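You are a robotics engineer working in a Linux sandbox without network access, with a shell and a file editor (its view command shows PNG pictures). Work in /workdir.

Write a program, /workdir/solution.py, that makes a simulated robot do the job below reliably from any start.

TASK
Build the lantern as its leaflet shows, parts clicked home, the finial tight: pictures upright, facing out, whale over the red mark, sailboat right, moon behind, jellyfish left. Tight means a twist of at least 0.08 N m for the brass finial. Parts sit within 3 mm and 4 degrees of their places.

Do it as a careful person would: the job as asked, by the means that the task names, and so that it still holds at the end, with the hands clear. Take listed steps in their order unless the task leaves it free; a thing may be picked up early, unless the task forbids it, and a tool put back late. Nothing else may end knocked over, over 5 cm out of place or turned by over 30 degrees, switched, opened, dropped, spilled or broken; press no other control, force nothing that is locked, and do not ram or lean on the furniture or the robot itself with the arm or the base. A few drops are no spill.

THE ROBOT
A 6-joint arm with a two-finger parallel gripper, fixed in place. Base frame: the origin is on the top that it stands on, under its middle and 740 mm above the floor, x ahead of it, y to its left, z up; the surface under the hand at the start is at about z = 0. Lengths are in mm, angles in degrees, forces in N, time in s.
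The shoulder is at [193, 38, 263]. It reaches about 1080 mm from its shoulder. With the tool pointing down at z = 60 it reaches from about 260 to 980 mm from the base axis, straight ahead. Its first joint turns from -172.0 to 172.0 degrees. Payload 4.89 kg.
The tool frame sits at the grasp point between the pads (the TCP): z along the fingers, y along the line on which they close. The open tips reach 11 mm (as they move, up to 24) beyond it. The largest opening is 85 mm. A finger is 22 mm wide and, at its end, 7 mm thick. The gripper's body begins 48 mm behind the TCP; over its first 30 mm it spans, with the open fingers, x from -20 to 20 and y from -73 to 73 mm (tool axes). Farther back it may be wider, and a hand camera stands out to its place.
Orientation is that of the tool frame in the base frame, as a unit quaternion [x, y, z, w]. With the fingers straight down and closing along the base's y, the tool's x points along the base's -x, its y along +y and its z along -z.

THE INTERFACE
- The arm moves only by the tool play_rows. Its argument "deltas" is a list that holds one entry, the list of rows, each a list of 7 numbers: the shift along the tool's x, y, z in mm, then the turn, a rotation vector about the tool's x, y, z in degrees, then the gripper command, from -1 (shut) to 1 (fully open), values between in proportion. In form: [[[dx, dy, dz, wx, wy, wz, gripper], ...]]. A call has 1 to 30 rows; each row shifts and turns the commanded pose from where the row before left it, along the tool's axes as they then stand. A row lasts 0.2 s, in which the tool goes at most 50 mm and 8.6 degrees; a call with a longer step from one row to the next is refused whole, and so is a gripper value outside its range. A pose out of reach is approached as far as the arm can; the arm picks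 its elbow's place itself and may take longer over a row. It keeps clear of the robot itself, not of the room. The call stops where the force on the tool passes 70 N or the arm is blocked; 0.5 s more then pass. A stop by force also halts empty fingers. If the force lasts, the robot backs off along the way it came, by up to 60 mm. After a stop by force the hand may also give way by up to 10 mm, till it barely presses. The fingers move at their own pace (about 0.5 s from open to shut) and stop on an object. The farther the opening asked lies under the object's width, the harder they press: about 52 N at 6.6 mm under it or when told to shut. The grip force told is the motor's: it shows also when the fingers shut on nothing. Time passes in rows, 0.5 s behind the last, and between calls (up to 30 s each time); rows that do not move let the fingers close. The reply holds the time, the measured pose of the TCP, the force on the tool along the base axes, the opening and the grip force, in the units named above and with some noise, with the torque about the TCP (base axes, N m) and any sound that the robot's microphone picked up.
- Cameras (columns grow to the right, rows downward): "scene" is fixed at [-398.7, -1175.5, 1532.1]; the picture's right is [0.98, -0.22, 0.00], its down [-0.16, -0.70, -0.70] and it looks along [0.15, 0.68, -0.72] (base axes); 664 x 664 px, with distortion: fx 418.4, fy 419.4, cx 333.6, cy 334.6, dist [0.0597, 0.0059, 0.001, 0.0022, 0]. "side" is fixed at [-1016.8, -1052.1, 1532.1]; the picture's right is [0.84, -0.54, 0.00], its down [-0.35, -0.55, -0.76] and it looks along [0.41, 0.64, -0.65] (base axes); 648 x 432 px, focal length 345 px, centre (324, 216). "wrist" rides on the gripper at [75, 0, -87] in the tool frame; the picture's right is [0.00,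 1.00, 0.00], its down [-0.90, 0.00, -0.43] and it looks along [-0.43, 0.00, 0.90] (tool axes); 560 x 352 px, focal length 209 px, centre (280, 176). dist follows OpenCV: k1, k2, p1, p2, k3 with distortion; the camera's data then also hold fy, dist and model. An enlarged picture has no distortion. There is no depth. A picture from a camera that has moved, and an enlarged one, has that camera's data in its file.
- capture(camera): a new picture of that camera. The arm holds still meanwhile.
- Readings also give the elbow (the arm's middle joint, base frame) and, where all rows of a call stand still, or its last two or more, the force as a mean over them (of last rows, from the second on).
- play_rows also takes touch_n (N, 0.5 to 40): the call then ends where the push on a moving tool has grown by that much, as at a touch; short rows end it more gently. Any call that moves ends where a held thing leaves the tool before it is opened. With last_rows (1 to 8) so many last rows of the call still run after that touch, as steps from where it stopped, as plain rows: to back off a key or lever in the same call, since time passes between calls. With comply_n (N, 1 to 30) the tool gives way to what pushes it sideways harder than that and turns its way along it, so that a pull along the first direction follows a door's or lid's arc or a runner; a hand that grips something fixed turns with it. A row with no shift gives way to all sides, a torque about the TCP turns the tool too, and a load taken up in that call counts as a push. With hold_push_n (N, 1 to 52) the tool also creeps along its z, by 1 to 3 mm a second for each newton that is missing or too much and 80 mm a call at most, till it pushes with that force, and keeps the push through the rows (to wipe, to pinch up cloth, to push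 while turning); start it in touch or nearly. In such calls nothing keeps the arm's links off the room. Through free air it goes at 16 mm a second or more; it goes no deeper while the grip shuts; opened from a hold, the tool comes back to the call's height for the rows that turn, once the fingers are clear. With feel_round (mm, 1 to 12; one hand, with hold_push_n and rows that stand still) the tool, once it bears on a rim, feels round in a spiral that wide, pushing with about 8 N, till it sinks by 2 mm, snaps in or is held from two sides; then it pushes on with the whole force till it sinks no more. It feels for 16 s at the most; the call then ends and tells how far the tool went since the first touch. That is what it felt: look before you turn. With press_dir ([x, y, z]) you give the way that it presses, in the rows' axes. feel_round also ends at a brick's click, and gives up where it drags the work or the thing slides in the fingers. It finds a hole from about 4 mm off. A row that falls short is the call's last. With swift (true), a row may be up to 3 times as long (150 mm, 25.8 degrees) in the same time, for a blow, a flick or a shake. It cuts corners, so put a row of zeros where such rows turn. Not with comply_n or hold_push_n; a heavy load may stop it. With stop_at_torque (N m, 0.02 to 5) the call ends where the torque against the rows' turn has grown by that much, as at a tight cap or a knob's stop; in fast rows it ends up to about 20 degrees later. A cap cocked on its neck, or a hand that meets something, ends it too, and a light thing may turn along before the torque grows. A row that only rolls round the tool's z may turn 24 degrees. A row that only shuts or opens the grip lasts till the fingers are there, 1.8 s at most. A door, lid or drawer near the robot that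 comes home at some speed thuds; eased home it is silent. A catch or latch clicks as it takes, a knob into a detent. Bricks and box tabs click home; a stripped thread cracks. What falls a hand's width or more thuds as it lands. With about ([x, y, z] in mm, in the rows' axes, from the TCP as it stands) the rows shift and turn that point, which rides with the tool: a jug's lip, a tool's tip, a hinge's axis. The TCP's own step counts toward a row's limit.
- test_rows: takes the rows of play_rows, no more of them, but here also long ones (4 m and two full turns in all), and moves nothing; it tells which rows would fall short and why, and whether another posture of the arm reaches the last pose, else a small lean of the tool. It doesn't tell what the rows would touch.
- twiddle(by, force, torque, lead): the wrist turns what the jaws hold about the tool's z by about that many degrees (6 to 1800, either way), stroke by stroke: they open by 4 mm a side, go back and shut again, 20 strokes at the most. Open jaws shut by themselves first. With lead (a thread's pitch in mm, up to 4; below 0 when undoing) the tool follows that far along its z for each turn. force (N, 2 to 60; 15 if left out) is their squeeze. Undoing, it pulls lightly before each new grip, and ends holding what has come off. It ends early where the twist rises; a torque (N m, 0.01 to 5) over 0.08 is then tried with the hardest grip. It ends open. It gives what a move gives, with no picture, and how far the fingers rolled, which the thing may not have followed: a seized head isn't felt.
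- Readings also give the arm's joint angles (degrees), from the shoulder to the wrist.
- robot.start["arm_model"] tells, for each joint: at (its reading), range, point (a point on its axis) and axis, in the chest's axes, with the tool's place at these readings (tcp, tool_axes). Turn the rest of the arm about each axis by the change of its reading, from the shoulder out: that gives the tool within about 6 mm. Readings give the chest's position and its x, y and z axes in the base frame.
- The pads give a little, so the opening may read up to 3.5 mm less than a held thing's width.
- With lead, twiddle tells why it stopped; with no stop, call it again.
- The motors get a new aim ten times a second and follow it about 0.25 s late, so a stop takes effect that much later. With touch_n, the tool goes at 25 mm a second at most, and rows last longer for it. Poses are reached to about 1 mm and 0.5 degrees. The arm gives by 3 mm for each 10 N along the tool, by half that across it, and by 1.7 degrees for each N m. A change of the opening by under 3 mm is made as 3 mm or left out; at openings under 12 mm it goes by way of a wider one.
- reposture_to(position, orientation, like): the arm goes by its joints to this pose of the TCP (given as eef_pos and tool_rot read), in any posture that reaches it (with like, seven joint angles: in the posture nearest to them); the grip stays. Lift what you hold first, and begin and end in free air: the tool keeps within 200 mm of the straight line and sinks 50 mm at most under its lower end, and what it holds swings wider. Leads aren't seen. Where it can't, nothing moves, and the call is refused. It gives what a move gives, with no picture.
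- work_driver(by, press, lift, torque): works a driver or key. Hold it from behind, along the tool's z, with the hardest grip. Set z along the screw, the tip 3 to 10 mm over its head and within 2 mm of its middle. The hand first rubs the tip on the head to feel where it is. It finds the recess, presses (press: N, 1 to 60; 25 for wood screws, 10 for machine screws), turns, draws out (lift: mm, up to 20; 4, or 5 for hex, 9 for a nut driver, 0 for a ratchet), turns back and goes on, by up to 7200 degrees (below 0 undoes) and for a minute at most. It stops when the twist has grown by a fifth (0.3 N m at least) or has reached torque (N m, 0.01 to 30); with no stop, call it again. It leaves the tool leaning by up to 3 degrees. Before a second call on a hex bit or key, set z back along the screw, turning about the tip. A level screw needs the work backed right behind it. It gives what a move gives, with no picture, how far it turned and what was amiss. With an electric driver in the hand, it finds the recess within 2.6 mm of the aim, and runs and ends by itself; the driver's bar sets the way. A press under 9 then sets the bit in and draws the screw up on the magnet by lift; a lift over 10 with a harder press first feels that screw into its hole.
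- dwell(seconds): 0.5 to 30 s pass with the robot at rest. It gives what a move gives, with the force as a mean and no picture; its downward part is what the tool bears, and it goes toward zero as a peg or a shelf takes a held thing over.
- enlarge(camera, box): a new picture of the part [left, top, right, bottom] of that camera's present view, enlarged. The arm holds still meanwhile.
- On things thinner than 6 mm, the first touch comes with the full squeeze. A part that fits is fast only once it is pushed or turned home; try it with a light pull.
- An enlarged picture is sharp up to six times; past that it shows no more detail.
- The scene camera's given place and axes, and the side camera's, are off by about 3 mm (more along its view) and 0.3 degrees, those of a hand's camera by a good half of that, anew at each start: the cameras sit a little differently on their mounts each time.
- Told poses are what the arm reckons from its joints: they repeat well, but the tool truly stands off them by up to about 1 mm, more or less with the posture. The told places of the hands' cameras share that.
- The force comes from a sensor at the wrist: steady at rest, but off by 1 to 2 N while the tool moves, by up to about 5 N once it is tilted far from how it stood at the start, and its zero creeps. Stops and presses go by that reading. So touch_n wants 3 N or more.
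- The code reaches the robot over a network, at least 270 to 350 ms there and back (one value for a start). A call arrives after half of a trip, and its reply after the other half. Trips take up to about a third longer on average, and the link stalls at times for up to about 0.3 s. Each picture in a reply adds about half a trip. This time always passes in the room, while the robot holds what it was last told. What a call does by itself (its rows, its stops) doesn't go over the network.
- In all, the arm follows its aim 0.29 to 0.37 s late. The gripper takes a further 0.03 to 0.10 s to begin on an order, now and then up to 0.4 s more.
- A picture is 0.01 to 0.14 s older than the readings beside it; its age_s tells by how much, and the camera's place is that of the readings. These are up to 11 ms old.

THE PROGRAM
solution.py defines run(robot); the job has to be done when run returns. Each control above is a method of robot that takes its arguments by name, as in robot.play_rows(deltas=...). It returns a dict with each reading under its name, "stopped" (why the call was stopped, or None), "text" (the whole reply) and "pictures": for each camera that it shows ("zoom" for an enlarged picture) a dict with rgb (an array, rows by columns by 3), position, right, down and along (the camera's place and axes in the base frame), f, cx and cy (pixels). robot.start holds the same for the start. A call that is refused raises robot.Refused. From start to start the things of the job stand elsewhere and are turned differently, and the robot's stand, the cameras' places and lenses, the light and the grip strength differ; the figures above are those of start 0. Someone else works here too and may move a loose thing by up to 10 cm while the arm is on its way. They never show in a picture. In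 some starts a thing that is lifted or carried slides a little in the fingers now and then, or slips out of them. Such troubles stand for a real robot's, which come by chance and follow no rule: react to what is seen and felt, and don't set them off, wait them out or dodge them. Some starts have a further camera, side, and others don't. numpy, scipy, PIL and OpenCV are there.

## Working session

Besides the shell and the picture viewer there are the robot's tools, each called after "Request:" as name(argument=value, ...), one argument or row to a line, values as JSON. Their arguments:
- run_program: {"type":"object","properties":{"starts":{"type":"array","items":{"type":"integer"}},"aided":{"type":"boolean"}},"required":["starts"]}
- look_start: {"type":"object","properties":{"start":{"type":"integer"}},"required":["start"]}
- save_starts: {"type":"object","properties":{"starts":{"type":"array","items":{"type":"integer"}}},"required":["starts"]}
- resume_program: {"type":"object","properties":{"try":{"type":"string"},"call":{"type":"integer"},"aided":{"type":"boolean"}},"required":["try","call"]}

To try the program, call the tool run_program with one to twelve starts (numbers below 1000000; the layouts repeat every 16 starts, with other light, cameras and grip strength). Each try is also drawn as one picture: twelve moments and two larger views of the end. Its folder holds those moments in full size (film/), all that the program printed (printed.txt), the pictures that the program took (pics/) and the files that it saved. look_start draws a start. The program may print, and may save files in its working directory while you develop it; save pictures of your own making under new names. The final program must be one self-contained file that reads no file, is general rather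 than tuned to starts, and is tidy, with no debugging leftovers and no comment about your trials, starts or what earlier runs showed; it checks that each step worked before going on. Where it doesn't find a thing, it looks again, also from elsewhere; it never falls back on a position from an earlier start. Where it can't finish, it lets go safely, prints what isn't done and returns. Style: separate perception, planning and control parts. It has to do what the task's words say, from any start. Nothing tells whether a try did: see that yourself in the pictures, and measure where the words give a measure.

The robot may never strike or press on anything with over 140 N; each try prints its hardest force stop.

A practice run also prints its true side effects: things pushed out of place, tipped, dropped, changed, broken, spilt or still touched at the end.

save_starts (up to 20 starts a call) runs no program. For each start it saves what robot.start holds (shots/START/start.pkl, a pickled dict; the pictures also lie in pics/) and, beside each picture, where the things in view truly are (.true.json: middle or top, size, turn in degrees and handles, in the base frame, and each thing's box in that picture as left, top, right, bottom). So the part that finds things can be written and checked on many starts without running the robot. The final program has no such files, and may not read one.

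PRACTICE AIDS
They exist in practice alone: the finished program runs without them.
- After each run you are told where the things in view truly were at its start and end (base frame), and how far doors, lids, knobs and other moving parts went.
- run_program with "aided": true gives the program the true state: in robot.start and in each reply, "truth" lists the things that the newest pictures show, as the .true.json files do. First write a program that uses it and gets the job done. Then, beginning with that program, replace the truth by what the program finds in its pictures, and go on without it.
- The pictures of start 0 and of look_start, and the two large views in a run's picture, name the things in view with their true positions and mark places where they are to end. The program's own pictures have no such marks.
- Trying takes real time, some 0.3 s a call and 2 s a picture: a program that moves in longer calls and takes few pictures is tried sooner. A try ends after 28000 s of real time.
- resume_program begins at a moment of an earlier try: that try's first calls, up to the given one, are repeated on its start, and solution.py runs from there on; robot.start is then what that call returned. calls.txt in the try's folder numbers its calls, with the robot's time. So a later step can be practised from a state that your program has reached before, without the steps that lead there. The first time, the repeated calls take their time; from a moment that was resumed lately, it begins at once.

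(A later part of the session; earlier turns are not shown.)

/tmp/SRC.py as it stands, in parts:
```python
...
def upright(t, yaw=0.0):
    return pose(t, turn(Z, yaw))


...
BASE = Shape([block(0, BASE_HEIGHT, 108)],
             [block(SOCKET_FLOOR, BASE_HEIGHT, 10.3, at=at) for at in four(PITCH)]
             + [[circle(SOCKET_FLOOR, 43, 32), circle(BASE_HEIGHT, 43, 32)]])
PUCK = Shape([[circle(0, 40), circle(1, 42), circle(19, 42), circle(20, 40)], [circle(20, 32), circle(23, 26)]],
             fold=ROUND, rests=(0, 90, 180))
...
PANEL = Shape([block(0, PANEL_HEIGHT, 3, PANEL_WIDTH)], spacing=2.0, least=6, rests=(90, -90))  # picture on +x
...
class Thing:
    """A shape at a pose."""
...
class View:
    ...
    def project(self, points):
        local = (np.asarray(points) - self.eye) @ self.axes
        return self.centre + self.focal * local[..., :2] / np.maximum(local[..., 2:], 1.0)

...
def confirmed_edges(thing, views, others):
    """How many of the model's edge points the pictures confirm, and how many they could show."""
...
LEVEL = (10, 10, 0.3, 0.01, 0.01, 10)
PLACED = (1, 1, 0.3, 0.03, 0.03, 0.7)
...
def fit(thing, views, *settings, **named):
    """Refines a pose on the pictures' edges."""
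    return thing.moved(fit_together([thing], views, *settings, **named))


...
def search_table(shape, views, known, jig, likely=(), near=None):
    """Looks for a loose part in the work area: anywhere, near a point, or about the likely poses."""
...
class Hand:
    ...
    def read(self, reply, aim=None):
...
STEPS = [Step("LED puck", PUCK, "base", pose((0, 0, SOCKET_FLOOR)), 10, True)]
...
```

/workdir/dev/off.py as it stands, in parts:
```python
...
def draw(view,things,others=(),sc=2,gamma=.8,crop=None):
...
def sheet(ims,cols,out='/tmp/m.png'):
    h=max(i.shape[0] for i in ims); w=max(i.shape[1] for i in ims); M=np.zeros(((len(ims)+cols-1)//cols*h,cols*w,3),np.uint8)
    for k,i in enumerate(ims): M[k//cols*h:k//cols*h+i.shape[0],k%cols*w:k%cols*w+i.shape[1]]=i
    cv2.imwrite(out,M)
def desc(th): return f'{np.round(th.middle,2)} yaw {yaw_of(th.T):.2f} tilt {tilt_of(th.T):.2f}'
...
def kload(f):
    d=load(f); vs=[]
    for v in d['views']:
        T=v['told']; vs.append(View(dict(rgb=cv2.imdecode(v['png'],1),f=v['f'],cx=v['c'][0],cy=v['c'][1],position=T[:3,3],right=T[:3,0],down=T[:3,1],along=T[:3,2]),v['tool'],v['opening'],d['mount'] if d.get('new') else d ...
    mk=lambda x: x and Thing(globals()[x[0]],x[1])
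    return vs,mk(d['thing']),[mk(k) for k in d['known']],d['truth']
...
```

Request:
run_program(
  starts=[5,8,10,13],
  aided=true,
)

```text
start 5: the program ran to its end; ended at 1197 s after 687 calls; force stops 0; side effects: none; picture: runs/017_start5/film.png
truly, at the start (base frame, mm): whale panel middle [200.0, -255.0, 53.0], turned -90.0 degrees; sailboat panel middle [310.0, -365.0, 53.0], turned -90.0 degrees; moon panel middle [200.0, -365.0, 53.0], turned -90.0 degrees; jellyfish panel middle [310.0, -255.0, 53.0], turned -90.0 degrees; lantern top frame middle [323.0, -620.0, 24.0], turned -90.0 degrees; led puck middle [139.0, -370.0, 19.0], turned 92.0 degrees; grooved post middle [307.0, -712.0, 63.0], turned -90.0 degrees; grooved post middle [307.0, -758.0, 63.0], turned -90.0 degrees; grooved post middle [353.0, -712.0, 63.0], turned -90.0 degrees; grooved post middle [353.0, -758.0, 63.0], turned -90.0 degrees; lantern roof middle [193.0, -780.0, 40.0], turned -40.0 degrees; brass finial middle [165.0, -588.0, 21.0], turned -105.0 degrees; lantern base middle [235.0, -490.0, 18.0], turned -90.0 degrees; slotted jig plate middle [265.0, -490.0, 12.0], turned -90.0 degrees; lantern leaflet middle [513.0, -439.0, 133.0], turned -87.0 degrees
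truly, at the end (base frame, mm): whale panel middle [194.0, -489.0, 71.0], turned -90.0 degrees; sailboat panel middle [364.0, -457.0, 11.0], turned 116.0 degrees; moon panel middle [200.0, -365.0, 53.0], turned -90.0 degrees; jellyfish panel middle [310.0, -255.0, 53.0], turned -90.0 degrees; lantern top frame middle [323.0, -620.0, 24.0], turned -90.0 degrees; led puck middle [235.0, -489.0, 28.0], turned 91.0 degrees; grooved post middle [194.0, -448.0, 70.0], turned -90.0 degrees; grooved post middle [194.0, -530.0, 70.0], turned -90.0 degrees; grooved post middle [276.0, -448.0, 70.0], turned -90.0 degrees; grooved post middle [276.0, -530.0, 70.0], turned -90.0 degrees; lantern roof middle [193.0, -780.0, 40.0], turned -40.0 degrees; brass finial middle [165.0, -588.0, 21.0], turned -105.0 degrees; lantern leaflet middle [513.0, -439.0, 133.0], turned -87.0 degrees; slotted jig plate middle [265.0, -490.0, 12.0], turned -90.0 degrees; lantern base middle [235.0, -489.0, 18.0], turned -90.0 degrees
The post 2 left the fingers; looking for it.
The post 3 left the fingers; looking for it.
The sailboat panel left the fingers; looking for it.
Stopped: there is no way to get hold of the sailboat panel.
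Not done: sailboat panel, moon panel, jellyfish panel, top frame, roof, finial

start 8: the program ran to its end; ended at 1183 s after 644 calls; force stops 0; side effects: none; picture: runs/017_start8/film.png
truly, at the start (base frame, mm): whale panel middle [200.0, -255.0, 53.0], turned -90.0 degrees; sailboat panel middle [310.0, -365.0, 53.0], turned -90.0 degrees; moon panel middle [200.0, -365.0, 53.0], turned -90.0 degrees; jellyfish panel middle [310.0, -255.0, 53.0], turned -90.0 degrees; lantern top frame middle [323.0, -620.0, 24.0], turned -90.0 degrees; led puck middle [150.0, -638.0, 21.0], turned -102.0 degrees; grooved post middle [307.0, -712.0, 63.0], turned -90.0 degrees; grooved post middle [307.0, -758.0, 63.0], turned -90.0 degrees; grooved post middle [353.0, -712.0, 63.0], turned -90.0 degrees; grooved post middle [353.0, -758.0, 63.0], turned -90.0 degrees; lantern roof middle [207.0, -769.0, 40.0], turned 97.0 degrees; brass finial middle [224.0, -669.0, 21.0], turned -152.0 degrees; lantern base middle [235.0, -490.0, 18.0], turned -90.0 degrees; slotted jig plate middle [265.0, -490.0, 12.0], turned -90.0 degrees; lantern leaflet middle [563.0, -478.0, 133.0], turned -89.0 degrees
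truly, at the end (base frame, mm): whale panel middle [195.0, -491.0, 71.0], turned -90.0 degrees; sailboat panel middle [33.0, -557.0, 2.0], turned -94.0 degrees; moon panel middle [200.0, -365.0, 53.0], turned -90.0 degrees; jellyfish panel middle [310.0, -255.0, 53.0], turned -90.0 degrees; lantern top frame middle [323.0, -620.0, 24.0], turned -90.0 degrees; led puck middle [236.0, -491.0, 28.0], turned -95.0 degrees; grooved post middle [195.0, -450.0, 70.0], turned -90.0 degrees; grooved post middle [195.0, -532.0, 70.0], turned -90.0 degrees; grooved post middle [277.0, -450.0, 70.0], turned -89.0 degrees; grooved post middle [277.0, -532.0, 70.0], turned -90.0 degrees; lantern roof middle [208.0, -769.0, 40.0], turned 97.0 degrees; brass finial middle [225.0, -669.0, 21.0], turned -152.0 degrees; lantern base middle [236.0, -491.0, 18.0], turned -90.0 degrees; slotted jig plate middle [265.0, -490.0, 12.0], turned -90.0 degrees
The LED puck left the fingers; looking for it.
The post 1 left the fingers; looking for it.
The post 2 left the fingers; looking for it.
The post 3 left the fingers; looking for it.
The sailboat panel left the fingers; looking for it.
Stopped: a move fell short: out of reach.
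Not done: sailboat panel, moon panel, jellyfish panel, top frame, roof, finial

start 10: the program ran to its end; ended at 68 s after 26 calls; force stops 0; side effects: none; picture: runs/017_start10/film.png
truly, at the start (base frame, mm): whale panel middle [200.0, -255.0, 53.0], turned -90.0 degrees; sailboat panel middle [310.0, -365.0, 53.0], turned -90.0 degrees; moon panel middle [200.0, -365.0, 53.0], turned -90.0 degrees; jellyfish panel middle [310.0, -255.0, 53.0], turned -90.0 degrees; lantern top frame middle [323.0, -620.0, 24.0], turned -90.0 degrees; led puck middle [223.0, -591.0, 21.0], turned -170.0 degrees; grooved post middle [307.0, -712.0, 63.0], turned -90.0 degrees; grooved post middle [307.0, -758.0, 63.0], turned -90.0 degrees; grooved post middle [353.0, -712.0, 63.0], turned -90.0 degrees; grooved post middle [353.0, -758.0, 63.0], turned -90.0 degrees; lantern roof middle [187.0, -692.0, 40.0], turned 0.0 degrees; brass finial middle [167.0, -605.0, 21.0], turned -90.0 degrees; lantern base middle [235.0, -490.0, 18.0], turned -90.0 degrees; slotted jig plate middle [265.0, -490.0, 12.0], turned -90.0 degrees
truly, at the end (base frame, mm): whale panel middle [200.0, -255.0, 53.0], turned -90.0 degrees; sailboat panel middle [310.0, -365.0, 53.0], turned -90.0 degrees; moon panel middle [200.0, -365.0, 53.0], turned -90.0 degrees; jellyfish panel middle [310.0, -255.0, 53.0], turned -90.0 degrees; lantern top frame middle [323.0, -620.0, 24.0], turned -90.0 degrees; led puck middle [223.0, -591.0, 21.0], turned -170.0 degrees; grooved post middle [307.0, -712.0, 63.0], turned -90.0 degrees; grooved post middle [307.0, -758.0, 63.0], turned -90.0 degrees; grooved post middle [353.0, -712.0, 63.0], turned -90.0 degrees; grooved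 post middle [353.0, -758.0, 63.0], turned -90.0 degrees; lantern roof middle [187.0, -692.0, 40.0], turned 0.0 degrees; brass finial middle [167.0, -605.0, 21.0], turned -90.0 degrees; lantern base middle [235.0, -490.0, 18.0], turned -90.0 degrees; slotted jig plate middle [265.0, -490.0, 12.0], turned -90.0 degrees; lantern leaflet middle [521.0, -460.0, 133.0], turned -88.0 degrees
Stopped: there is no way to get hold of the LED puck.
Not done: LED puck, post 1, post 2, post 3, post 4, whale panel, sailboat panel, moon panel, jellyfish panel, top frame, roof, finial

start 13: the program ran to its end; ended at 473 s after 233 calls; force stops 0; side effects: none; picture: runs/017_start13/film.png
truly, at the start (base frame, mm): whale panel middle [200.0, -255.0, 53.0], turned -90.0 degrees; sailboat panel middle [310.0, -365.0, 53.0], turned -90.0 degrees; moon panel middle [200.0, -365.0, 53.0], turned -90.0 degrees; jellyfish panel middle [310.0, -255.0, 53.0], turned -90.0 degrees; lantern top frame middle [323.0, -620.0, 24.0], turned -90.0 degrees; led puck middle [225.0, -605.0, 21.0], turned -90.0 degrees; grooved post middle [307.0, -712.0, 63.0], turned -90.0 degrees; grooved post middle [307.0, -758.0, 63.0], turned -90.0 degrees; grooved post middle [353.0, -712.0, 63.0], turned -90.0 degrees; grooved post middle [353.0, -758.0, 63.0], turned -90.0 degrees; lantern roof middle [210.0, -722.0, 40.0], turned -90.0 degrees; brass finial middle [165.0, -637.0, 21.0], turned 98.0 degrees; lantern leaflet middle [555.0, -514.0, 133.0], turned -88.0 degrees
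truly, at the end (base frame, mm): whale panel middle [200.0, -255.0, 53.0], turned -90.0 degrees; sailboat panel middle [310.0, -365.0, 53.0], turned -90.0 degrees; moon panel middle [200.0, -365.0, 53.0], turned -90.0 degrees; jellyfish panel middle [310.0, -255.0, 53.0], turned -90.0 degrees; lantern top frame middle [323.0, -620.0, 24.0], turned -90.0 degrees; led puck middle [235.0, -490.0, 28.0], turned -90.0 degrees; grooved post middle [214.0, -651.0, 16.0], turned 28.0 degrees; grooved post middle [307.0, -758.0, 63.0], turned -90.0 degrees; grooved post middle [276.0, -449.0, 70.0], turned 90.0 degrees; grooved post middle [275.0, -531.0, 70.0], turned -90.0 degrees; lantern roof middle [210.0, -722.0, 40.0], turned -90.0 degrees; brass finial middle [165.0, -637.0, 21.0], turned 97.0 degrees; lantern base middle [235.0, -490.0, 18.0], turned -90.0 degrees; slotted jig plate middle [265.0, -490.0, 12.0], turned -90.0 degrees
The post 1 left the fingers; looking for it.
The post 3 left the fingers; looking for it.
Stopped: there is no way to get hold of the post 3.
Not done: post 3, post 4, whale panel, sailboat panel, moon panel, jellyfish panel, top frame, roof, finial
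```

```bash
cd /workdir/runs; f(){ grep -v '^      \.' $1/log.txt | grep -v '^support\|^   truth' | cut -c1-170; }; echo == 10; grep -v '^      \.' 017_start10/log.txt | cut -c1-200; echo == 13; f 017_start13 | sed -n '/STEP post 1/,$p'
```

```text
== 10
find base 0.84 [231.9 -489.4 17.9 y0.0 t0.0]
   truth lantern base [235.0, -490.0, 18.0] -90.00 0 # 1
mount (75.02 0.35 -90.93) (-0.08 -0.22 0.09) 0.90
survey roof 0.83 [187.1 -691.5 40.6 y-179.8 t0.1]
survey finial 0.84 [167.2 -604.5 21.2 y-89.7 t1.1]
survey LED puck 0.53 [186.4 -352.6 38.6 y173.2 t101.5]
examine LED puck 0.72 [197.2 -363.4 26.7 y172.5 t100.8] guess [186.4 -352.6 38.6 y173.2 t101.5]
   truth led puck [223.0, -591.0, 21.0] -170.00 0 # 3
STEP LED puck error 131.91 100.78
== 13
STEP post 1 error 274.86 0.14
carry post 1 [275.8 -448.0 70.0 y-0.2 t0.0] tool <275.8 -448.0 113.1 lean0 roll-80>
pick post 1 0.84 [353.1 -711.4 62.8 y0.2 t0.1] tool <353.1 -711.7 105.9 lean0 roll-78> 32
INJECTED DROP at <293.8 -508.7 175.3 lean0 roll-79>
TROUBLE post 1 <<run_path>.Thing object at 0x7f9fea813cb0>
DROPPED post 1 [281.4 -468.3 132.2 y0.1 t0.3]
search post 1 0.73 [325.3 -480.0 16.7 y100.8 t89.4] 0.73 [325.4 -480.0 16.5 y100.2 t89.9] 0.66 [326.2 -481.6 20.4 y92.5 t81.9]
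examine post 1 0.82 [325.3 -479.8 16.6 y100.2 t90.0] guess [325.3 -480.0 16.7 y100.8 t89.4]
STEP post 1 error 79.43 90.47
carry post 1 [105.0 -598.9 7.0 y90.0 t90.0] tool <105.0 -569.9 24.9 lean0 roll-9>
pick post 1 0.81 [325.4 -479.8 16.5 y100.2 t90.0] tool <320.1 -451.3 34.5 lean0 roll5> 22
hold 0.73 [105.7 -599.7 22.0 y90.2 t90.2] (-81.56 0.30 18.53) prior (-81.50 0.00 18.52) (0.01 0.00 -0.10)
lower (0, 0) (-0.27 -0.44 3.98)
sink 0.48 stopped in row 9: th
examine post 1 0.81 [104.4 -599.2 7.2 y90.0 t90.0] guess [104.7 -599.4 7.4 y90.0 t90.1]
STEP post 1 error 237.08 90.00
carry post 1 [275.8 -448.0 70.0 y89.8 t0.0] tool <275.8 -466.4 90.5 lean45 roll5>
pick post 1 0.85 [104.5 -599.2 6.8 y89.9 t90.0] tool <104.4 -578.8 25.6 lean45 roll-9> 32
hold 0.78 [275.6 -447.7 93.6 y90.0 t0.2] (-38.73 0.12 64.92) prior (-38.51 0.00 64.99) (0.03 0.15 0.06)
lower (0, 0) (0.19 0.29 12.94)
sink 1.24 stopped in row 21: t
put post 1 -0.04 1
examine post 1 0.83 [276.0 -448.7 70.1 y-0.2 t0.0] guess [276.1 -448.9 70.0 y89.8 t0.1]
STEP post 1 error 0.27 0.02
examine post 2 0.87 [353.0 -757.4 62.8 y-0.0 t0.0] guess [353.0 -757.0 63.0 y-0.0 t0.0]
STEP post 2 error 239.85 0.20
carry post 2 [275.7 -530.4 70.0 y-0.2 t0.0] tool <275.7 -530.4 113.1 lean0 roll-81>
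pick post 2 0.84 [353.0 -757.2 62.9 y0.1 t0.1] tool <353.0 -757.4 105.9 lean0 roll-78> 32
hold 0.80 [275.7 -529.8 93.3 y-0.3 t0.2] (-0.35 0.51 95.84) prior (-0.14 0.00 95.95) (-0.20 -0.01 0.03)
lower (0, 0) (-0.37 0.02 12.24)
sink 1.84 stopped in row 17: t
put post 2 0.64 1
examine post 2 0.82 [275.1 -530.7 70.4 y-0.5 t0.0] guess [275.4 -530.0 70.7 y-0.4 t0.1]
STEP post 2 error 0.34 0.10
examine post 3 0.83 [307.0 -711.9 62.8 y-0.1 t0.0] guess [307.0 -711.0 63.0 y-0.0 t0.0]
STEP post 3 error 287.27 0.46
carry post 3 [193.9 -447.9 70.0 y-0.6 t0.0] tool <193.9 -447.9 113.1 lean0 roll-89>
pick post 3 0.19 [307.0 -711.8 62.8 y-0.0 t0.1] tool <307.0 -711.9 105.8 lean0 roll-81> 32
TROUBLE post 3 the post 3 is no longer where it was
examine post 3 0.88 [307.0 -711.2 63.0 y-0.0 t0.0] guess [307.0 -711.9 62.8 y-0.1 t0.0]
STEP post 3 error 286.64 0.53
carry post 3 [193.9 -447.9 70.0 y-0.6 t0.0] tool <193.9 -447.9 113.1 lean0 roll1>
pick post 3 0.87 [307.0 -711.2 62.9 y0.0 t0.1] tool <307.0 -711.2 106.1 lean0 roll9> 32
INJECTED DROP at <266.7 -617.3 175.6 lean0 roll6>
TROUBLE post 3 <<run_path>.Thing object at 0x7f9fea8b4e30>
DROPPED post 3 [250.1 -579.5 132.5 y1.1 t0.2]
search post 3 0.77 [213.3 -650.6 16.5 y-175.8 t89.7] 0.77 [213.3 -650.6 16.5 y-175.8 t89.7] 0.68 [213.9 -650.6 16.4 y2.8 t90.3]
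examine post 3 0.74 [214.0 -650.4 16.3 y-176.5 t90.0] guess [213.3 -650.6 16.5 y-175.8 t89.7]
STEP post 3 error 210.45 90.07
```

```bash
cd /workdir/runs; f(){ grep -v '^      \.' $1/log.txt | grep -v '^support' | cut -c1-170; }; echo == 8; f 017_start8 | sed -n '/STEP sailboat/,$p' | head -90; tail -5 017_start8/log.txt | cut -c1-300
```

```text
== 8
STEP sailboat panel error 182.98 89.70
carry sailboat panel [235.5 -532.0 70.9 y-90.1 t0.0] tool <235.5 -532.0 115.9 lean0 roll-85>
pick sailboat panel 0.88 [310.5 -365.9 53.2 y-179.8 t0.1] tool <310.4 -366.0 98.2 lean0 roll17> 21
   truth sailboat panel [310.0, -365.0, 53.0] -90.00 0 # 40
INJECTED DROP at <298.2 -393.5 223.4 lean0 roll-0>
TROUBLE sailboat panel <<run_path>.Thing object at 0x7fa9bb3424b0>
DROPPED sailboat panel [286.1 -420.7 178.7 y-150.3 t0.4]
   truth sailboat panel [303.0, -381.0, 68.0] -81.00 0 # 41
search sailboat panel 0.76 [303.5 -382.5 67.8 y8.8 t0.3] 0.76 [303.5 -382.5 67.8 y8.8 t0.3] 0.75 [303.5 -382.5 67.8 y157.9 t179.7]
examine sailboat panel 0.84 [303.3 -381.9 68.2 y8.9 t0.4] guess [303.5 -382.5 67.8 y8.8 t0.3]
   truth sailboat panel [303.0, -381.0, 68.0] -81.00 0 # 42
read 0.73 sailboat
STEP sailboat panel error 164.70 80.99
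carry sailboat panel [235.5 -532.0 70.9 y-90.1 t0.0] tool <235.5 -532.0 115.9 lean0 roll-85>
pick sailboat panel 0.90 [303.2 -381.9 68.2 y-171.0 t0.4] tool <303.3 -381.6 113.2 lean0 roll6> 21
   truth sailboat panel [303.0, -381.0, 68.0] -81.00 0 # 43
hold 0.77 [235.3 -532.0 180.7 y-89.9 t0.2] (0.01 -0.22 88.75) prior (-0.13 0.00 89.05) (-0.04 0.08 0.04)
   truth sailboat panel [234.0, -531.0, 181.0] 0.00 1 # 44
lower (0, 0) (-0.85 -0.22 98.59)
sink 82.89 
sink 0.79 stopped in row 30: t
put sailboat panel 0.79 0
examine sailboat panel 0.62 [222.2 -533.0 72.9 y-24.0 t179.4] guess [235.7 -532.2 71.6 y-89.9 t0.2]
   truth sailboat panel [235.0, -531.0, 71.0] 0.00 0 # 45
read 0.12 moon
STEP sailboat panel error 13.20 0.62
carry sailboat panel [235.3 -532.9 70.9 y-90.3 t0.0] tool <235.3 -532.9 115.9 lean0 roll-85>
pick sailboat panel 0.34 [222.3 -532.9 73.0 y-90.2 t0.6] tool <222.0 -532.6 117.9 lean1 roll-87> 21
   truth sailboat panel [235.0, -531.0, 71.0] 0.00 0 # 46
hold 0.42 [234.5 -533.2 180.7 y-89.9 t2.8] (3.57 -0.26 88.53) prior (0.39 0.00 88.64) (-0.00 3.04 -0.03)
   truth sailboat panel [248.0, -532.0, 179.0] 0.00 1 # 47
lower (0, 0) (-0.40 -0.09 98.85)
sink 96.15 stopped in row 7: th
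hold 0.38 [231.2 -534.0 176.0 y-89.8 t6.7] (12.74 -0.44 87.53) prior (3.57 -0.26 88.53) (0.10 6.75 -0.05)
   truth sailboat panel [249.0, -532.0, 175.0] 0.00 2 # 48
lower (0, 0) (0.47 -0.15 99.63)
sink 92.13 stopped in row 13: t
hold 0.38 [231.6 -533.4 176.9 y-90.2 t7.1] (21.87 -0.54 85.34) prior (12.74 -0.44 87.53) (0.03 7.43 0.01)
   truth sailboat panel [253.0, -532.0, 178.0] 0.00 10 # 49
lower (1.1, 0.0) (-0.04 -0.87 98.93)
sink 89.23 stopped in row 18: t
hold 0.40 [233.0 -534.1 175.6 y-90.2 t4.8] (26.48 -0.68 83.41) prior (21.87 -0.54 85.34) (0.08 4.52 0.01)
   truth sailboat panel [256.0, -533.0, 179.0] 0.00 16 # 50
lower (0.0, 1.1) (0.80 0.19 98.84)
sink 87.56 stopped in row 19: t
hold 0.40 [235.1 -533.0 176.0 y-90.1 t0.3] (26.49 -0.83 83.44) prior (26.48 -0.68 83.41) (0.10 -0.00 -0.01)
   truth sailboat panel [257.0, -532.0, 181.0] 0.00 21 # 51
lower (-1.1, 0.0) (0.42 1.19 99.92)
sink 87.43 stopped in row 20: t
hold 0.46 [234.2 -531.1 176.4 y-90.2 t0.4] (26.50 -0.98 83.45) prior (26.49 -0.83 83.44) (0.10 0.00 -0.02)
   truth sailboat panel [256.0, -530.0, 182.0] 0.00 21 # 52
lower (0.0, -1.1) (-1.37 0.24 98.92)
sink 86.72 stopped in row 20: t
hold 0.41 [233.4 -532.3 176.3 y-90.2 t0.2] (26.50 -0.77 83.48) prior (26.50 -0.98 83.45) (-0.10 -0.00 0.07)
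   truth sailboat panel [256.0, -531.0, 182.0] 0.00 21 # 53
lower (0.8800000000000001, 0.8800000000000001) (0.71 -1.00 98.67)
sink 87.48 stopped in row 19: t
hold 0.42 [235.3 -533.6 175.1 y-89.7 t0.4] (26.49 -0.90 83.49) prior (26.50 -0.77 83.48) (0.07 0.00 -0.04)
   truth sailboat panel [258.0, -532.0, 180.0] 0.00 21 # 54
lower (0.8800000000000001, -0.8800000000000001) (-0.96 -0.54 98.85)
sink 86.85 stopped in row 21: t
hold 0.40 [233.1 -533.4 175.5 y-90.2 t0.3] (26.49 -0.82 83.51) prior (26.49 -0.90 83.49) (-0.04 0.00 0.02)
   truth sailboat panel [255.0, -532.0, 181.0] 0.00 21 # 55
lower (-0.8800000000000001, 0.8800000000000001) (1.21 0.61 99.66)
sink 87.76 stopped in row 19: t
hold 0.41 [235.5 -532.5 175.1 y-90.2 t0.2] (26.53 -0.73 83.59) prior (26.49 -0.82 83.51) (-0.05 -0.03 0.04)
   truth sailboat panel [258.0, -531.0, 181.0] 0.00 21 # 56
lower (-0.8800000000000001, -0.8800000000000001) (-1.20 0.97 98.94)
sink 86.64 stopped in row 20: t
hold 0.52 [228.8 -532.1 176.3 y-89.6 t10.6] (37.73 -0.61 77.88) prior (26.53 -0.73 83.59) (-0.14 10.44 0.01)
   truth sailboat panel [256.0, -531.0, 181.0] 0.00 21 # 57
lower (2.2, 0.0) (0.05 -2.21 99.32)
sink 85.02 stopped in row 22: t
hold 0.36 [234.6 -535.3 165.9 y-89.9 t0.1] (43.68 -1.10 85.92) prior (37.73 -0.61 77.88) (0.13 0.02 -0.18)
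   truth sailboat panel [261.0, -534.0, 186.0] 0.00 32 # 58
lower (0.0, 2.2) (2.48 -0.50 99.64)
sink 83.04 
sink 76.14 stopped in row 5: th
sink 74.54 stopped in row 3: th
sink 72.24 stopped in row 3: th
sink 70.14 stopped in row 3: th
hold 0.37 [226.2 -530.2 175.8 y-90.1 t0.1] (43.73 -0.96 85.97) prior (43.68 -1.10 85.92) (0.07 -0.02 0.20)
   truth sailboat panel [253.0, -529.0, 196.0] 0.00 32 # 59
lower (-2.2, 0.0) (-0.15 1.86 99.07)
sink 80.77 
sink 75.17 stopped in row 5: th
sink 72.77 stopped in row 3: th
hold 0.53 [231.1 -529.8 176.6 y-89.9 t0.3] (43.78 -0.62 86.06) prior (43.73 -0.96 85.97) (0.01 -0.03 0.26)
   truth sailboat panel [258.0, -529.0, 197.0] 0.00 32 # 60
lower (0.0, -2.2) (-2.18 -0.14 99.47)
      . 1176.20 <89.1 -532.6 231.3 lean30 roll-117> (0.00 0.00 0.00) F [0.2, 0.7, 0.2] T [-0.06, -0.01, -0.07] o 2.80   out of reach, approached as far as the arm can: row 9 (row 9: the arm would meet the robot's body; short by 3.0 mm and 0.0 degrees)
      . 1177.40 <89.3 -532.6 231.3 lean30 roll-117> (0.00 0.00 0.00) F [0.3, 0.8, 0.1] T [-0.06, 0.0, -0.07] o 2.80   out of reach, approached as far as the arm can: row 1 (row 1: the arm would meet the robot's body; short by 4.0 mm and 0.0 degrees)
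      . 1178.80 <89.3 -532.5 229.9 lean30 roll-117> (0.00 0.10 -1.40) F [0.2, 0.7, 0.6] T [-0.07, 0.0, -0.06] o 18.00   heard: thud
      . 1180.80 <89.3 -532.5 339.4 lean30 roll-117> (0.00 0.10 -0.60) F [0.0, 0.5, -0.3] T [-0.08, -0.1, -0.08] o 18.00  
      . 1182.60 <89.3 -532.6 339.1 lean30 roll-117> (0.00 0.00 -0.90) F [-0.2, 0.6, -0.1] T [-0.09, -0.09, -0.09] o 85.20  
```

```bash
cd /workdir/dev; ls ../runs/017_start10/*.pkl ../runs/017_start8/k045* ; ls ../runs/017_start13/*.pkl | tail -9; cat > t15.py <<'EOF'
exec(open('/workdir/dev/off.py').read())
ims=[]
vs,th,known,tr=kload(glob.glob('../runs/017_start8/k045*')[0])
for v in vs: ims.append(draw(v,[th],known,sc=1))
seat=Thing(PANEL,[k for k in known if k.shape is BASE][0].T@STEPS[6].seat)
pl=fit(seat,vs,PLACED,1.2,known); print(confirmed_edges(pl,vs,known),confirmed_edges(th,vs,known))
for v in vs: ims.append(draw(v,[pl],known,sc=1))
f=sorted(glob.glob('../runs/017_start13/k*pick_post_3*'))[0]
vs,th,known,tr=kload(f); ims.append(draw(vs[0],[th],known,sc=1))
vs,th,known,tr=kload(glob.glob('../runs/017_start10/k002*')[0])
for v in vs: ims.append(draw(v,[th],known,sc=1))
sheet(ims,2)
EOF
python3 t15.py
```

```text
../runs/017_start10/k001_calibrate.pkl
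../runs/017_start10/k002_survey.pkl
../runs/017_start10/k003_examine_LED_puck.pkl
../runs/017_start8/k045_examine_sailboat_panel.pkl
../runs/017_start13/k022_pick_post_2.pkl
../runs/017_start13/k023_hold.pkl
../runs/017_start13/k024_examine_post_2.pkl
../runs/017_start13/k025_examine_post_3.pkl
../runs/017_start13/k026_pick_post_3.pkl
../runs/017_start13/k027_examine_post_3.pkl
../runs/017_start13/k028_pick_post_3.pkl
../runs/017_start13/k029_search_post_3.pkl
../runs/017_start13/k030_examine_post_3.pkl
(np.int64(153), 270) (np.int64(254), 402)
```

View /tmp/m.png

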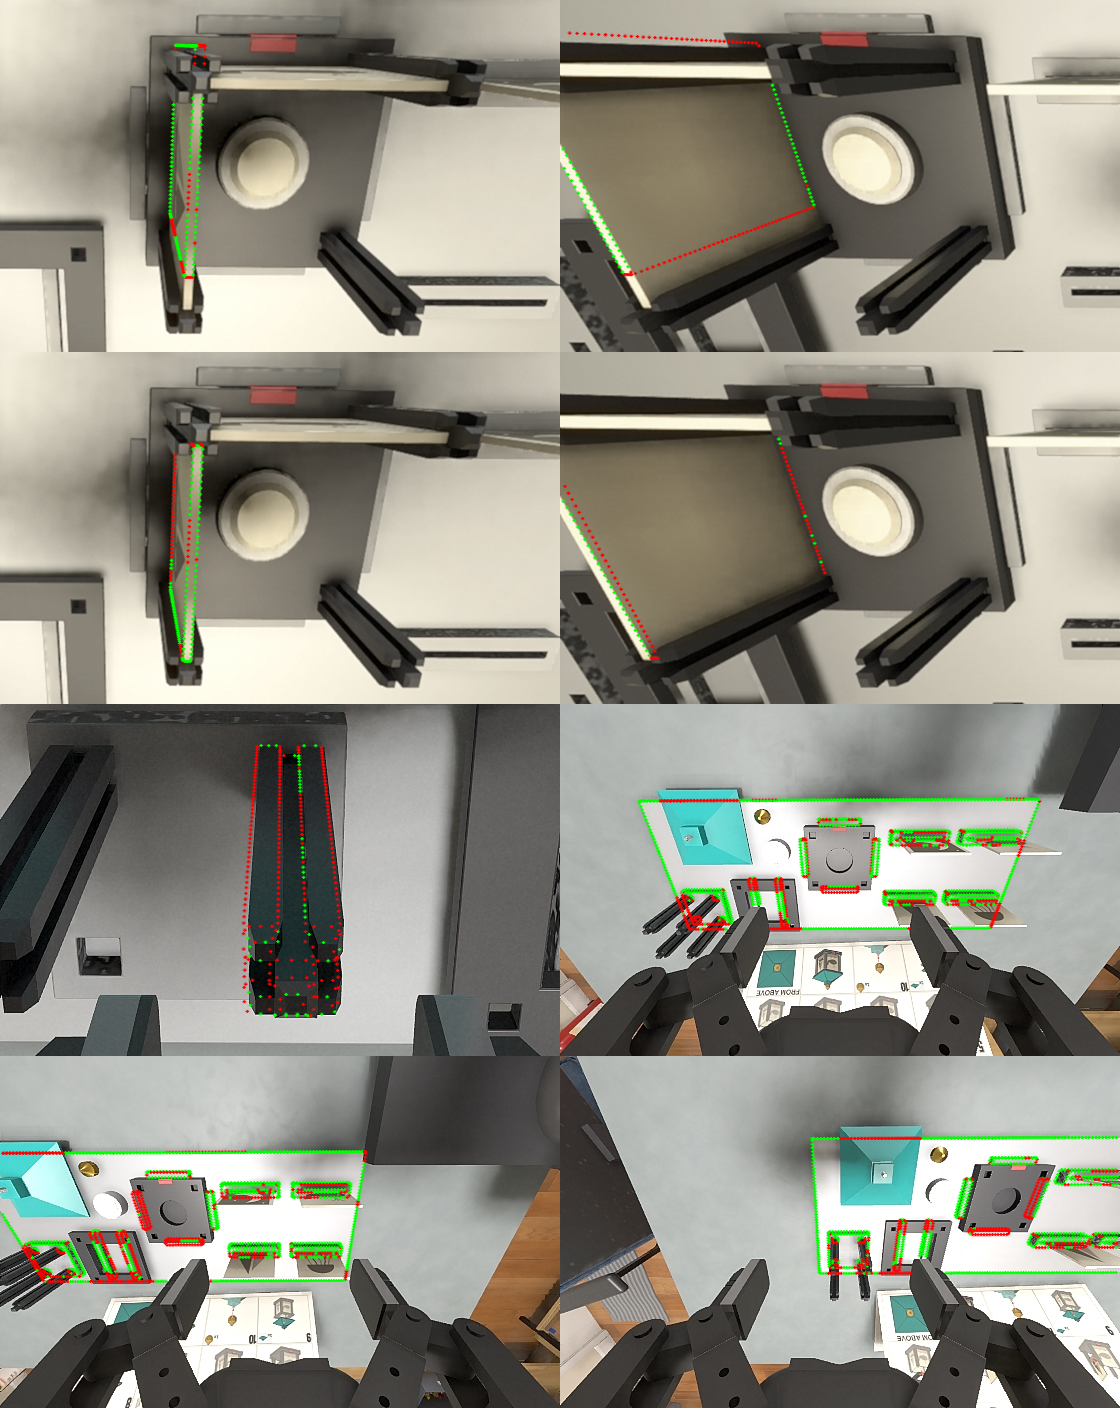

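```bash
cd /workdir/dev; cat > t15.py <<'EOF'
exec(open('/workdir/dev/off.py').read())
ims=[]
vs,jig,known,tr=kload(glob.glob('../runs/017_start10/k002*')[0])
v2,th,known,tr=kload(glob.glob('../runs/017_start10/k003*')[0])
puck=Thing(PUCK,upright((223,-591,9)))
puck=fit(puck,vs,LEVEL,2.0,known); print(desc(puck),[confirmed_edges(puck,[v],known) for v in vs])
for s,p in search_table(PUCK,vs,known,jig): print(round(s,2),desc(p))
for v in vs: ims.append(draw(v,[puck],known,sc=5,crop=350,gamma=2))
for v in vs: ims.append(draw(v,[],known,sc=5,gamma=2)[int(v.project(puck.middle)[1]*5)-175:,int(v.project(puck.middle)[0]*5)-175:][:350,:350])
for v in v2: ims.append(draw(v,[th],known,sc=1,crop=350))
sheet(ims,3)
print([ (v.rgb.min(2)>=250).mean().round(2) for v in vs+v2], vs[0].rgb[170,270:280])
EOF
python3 t15.py
```

```text
[ 223.   -590.29   20.43] yaw -2.16 tilt 0.00 [(np.int64(61), 181), (np.int64(108), 182), (np.int64(55), 181)]
0.53 [ 186.43 -352.62   38.57] yaw 173.16 tilt 101.46
0.52 [ 186.38 -352.68   38.72] yaw 174.10 tilt 101.42
0.52 [ 186.46 -352.66   38.24] yaw 170.84 tilt 101.34
0.51 [ 186.29 -352.76   38.99] yaw 174.30 tilt 101.29
0.51 [ 186.31 -352.75   38.92] yaw 174.80 tilt 101.29
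0.5 [ 186.27 -352.74   38.99] yaw 175.36 tilt 101.27
[np.float64(0.06), np.float64(0.07), np.float64(0.09), np.float64(0.0), np.float64(0.0)] [[150 145 143]
 [148 145 143]
 [147 144 142]
 [147 143 142]
 [147 144 142]
 [151 146 145]
 [151 147 145]
 [156 152 150]
 [156 152 150]
 [158 155 152]]
```

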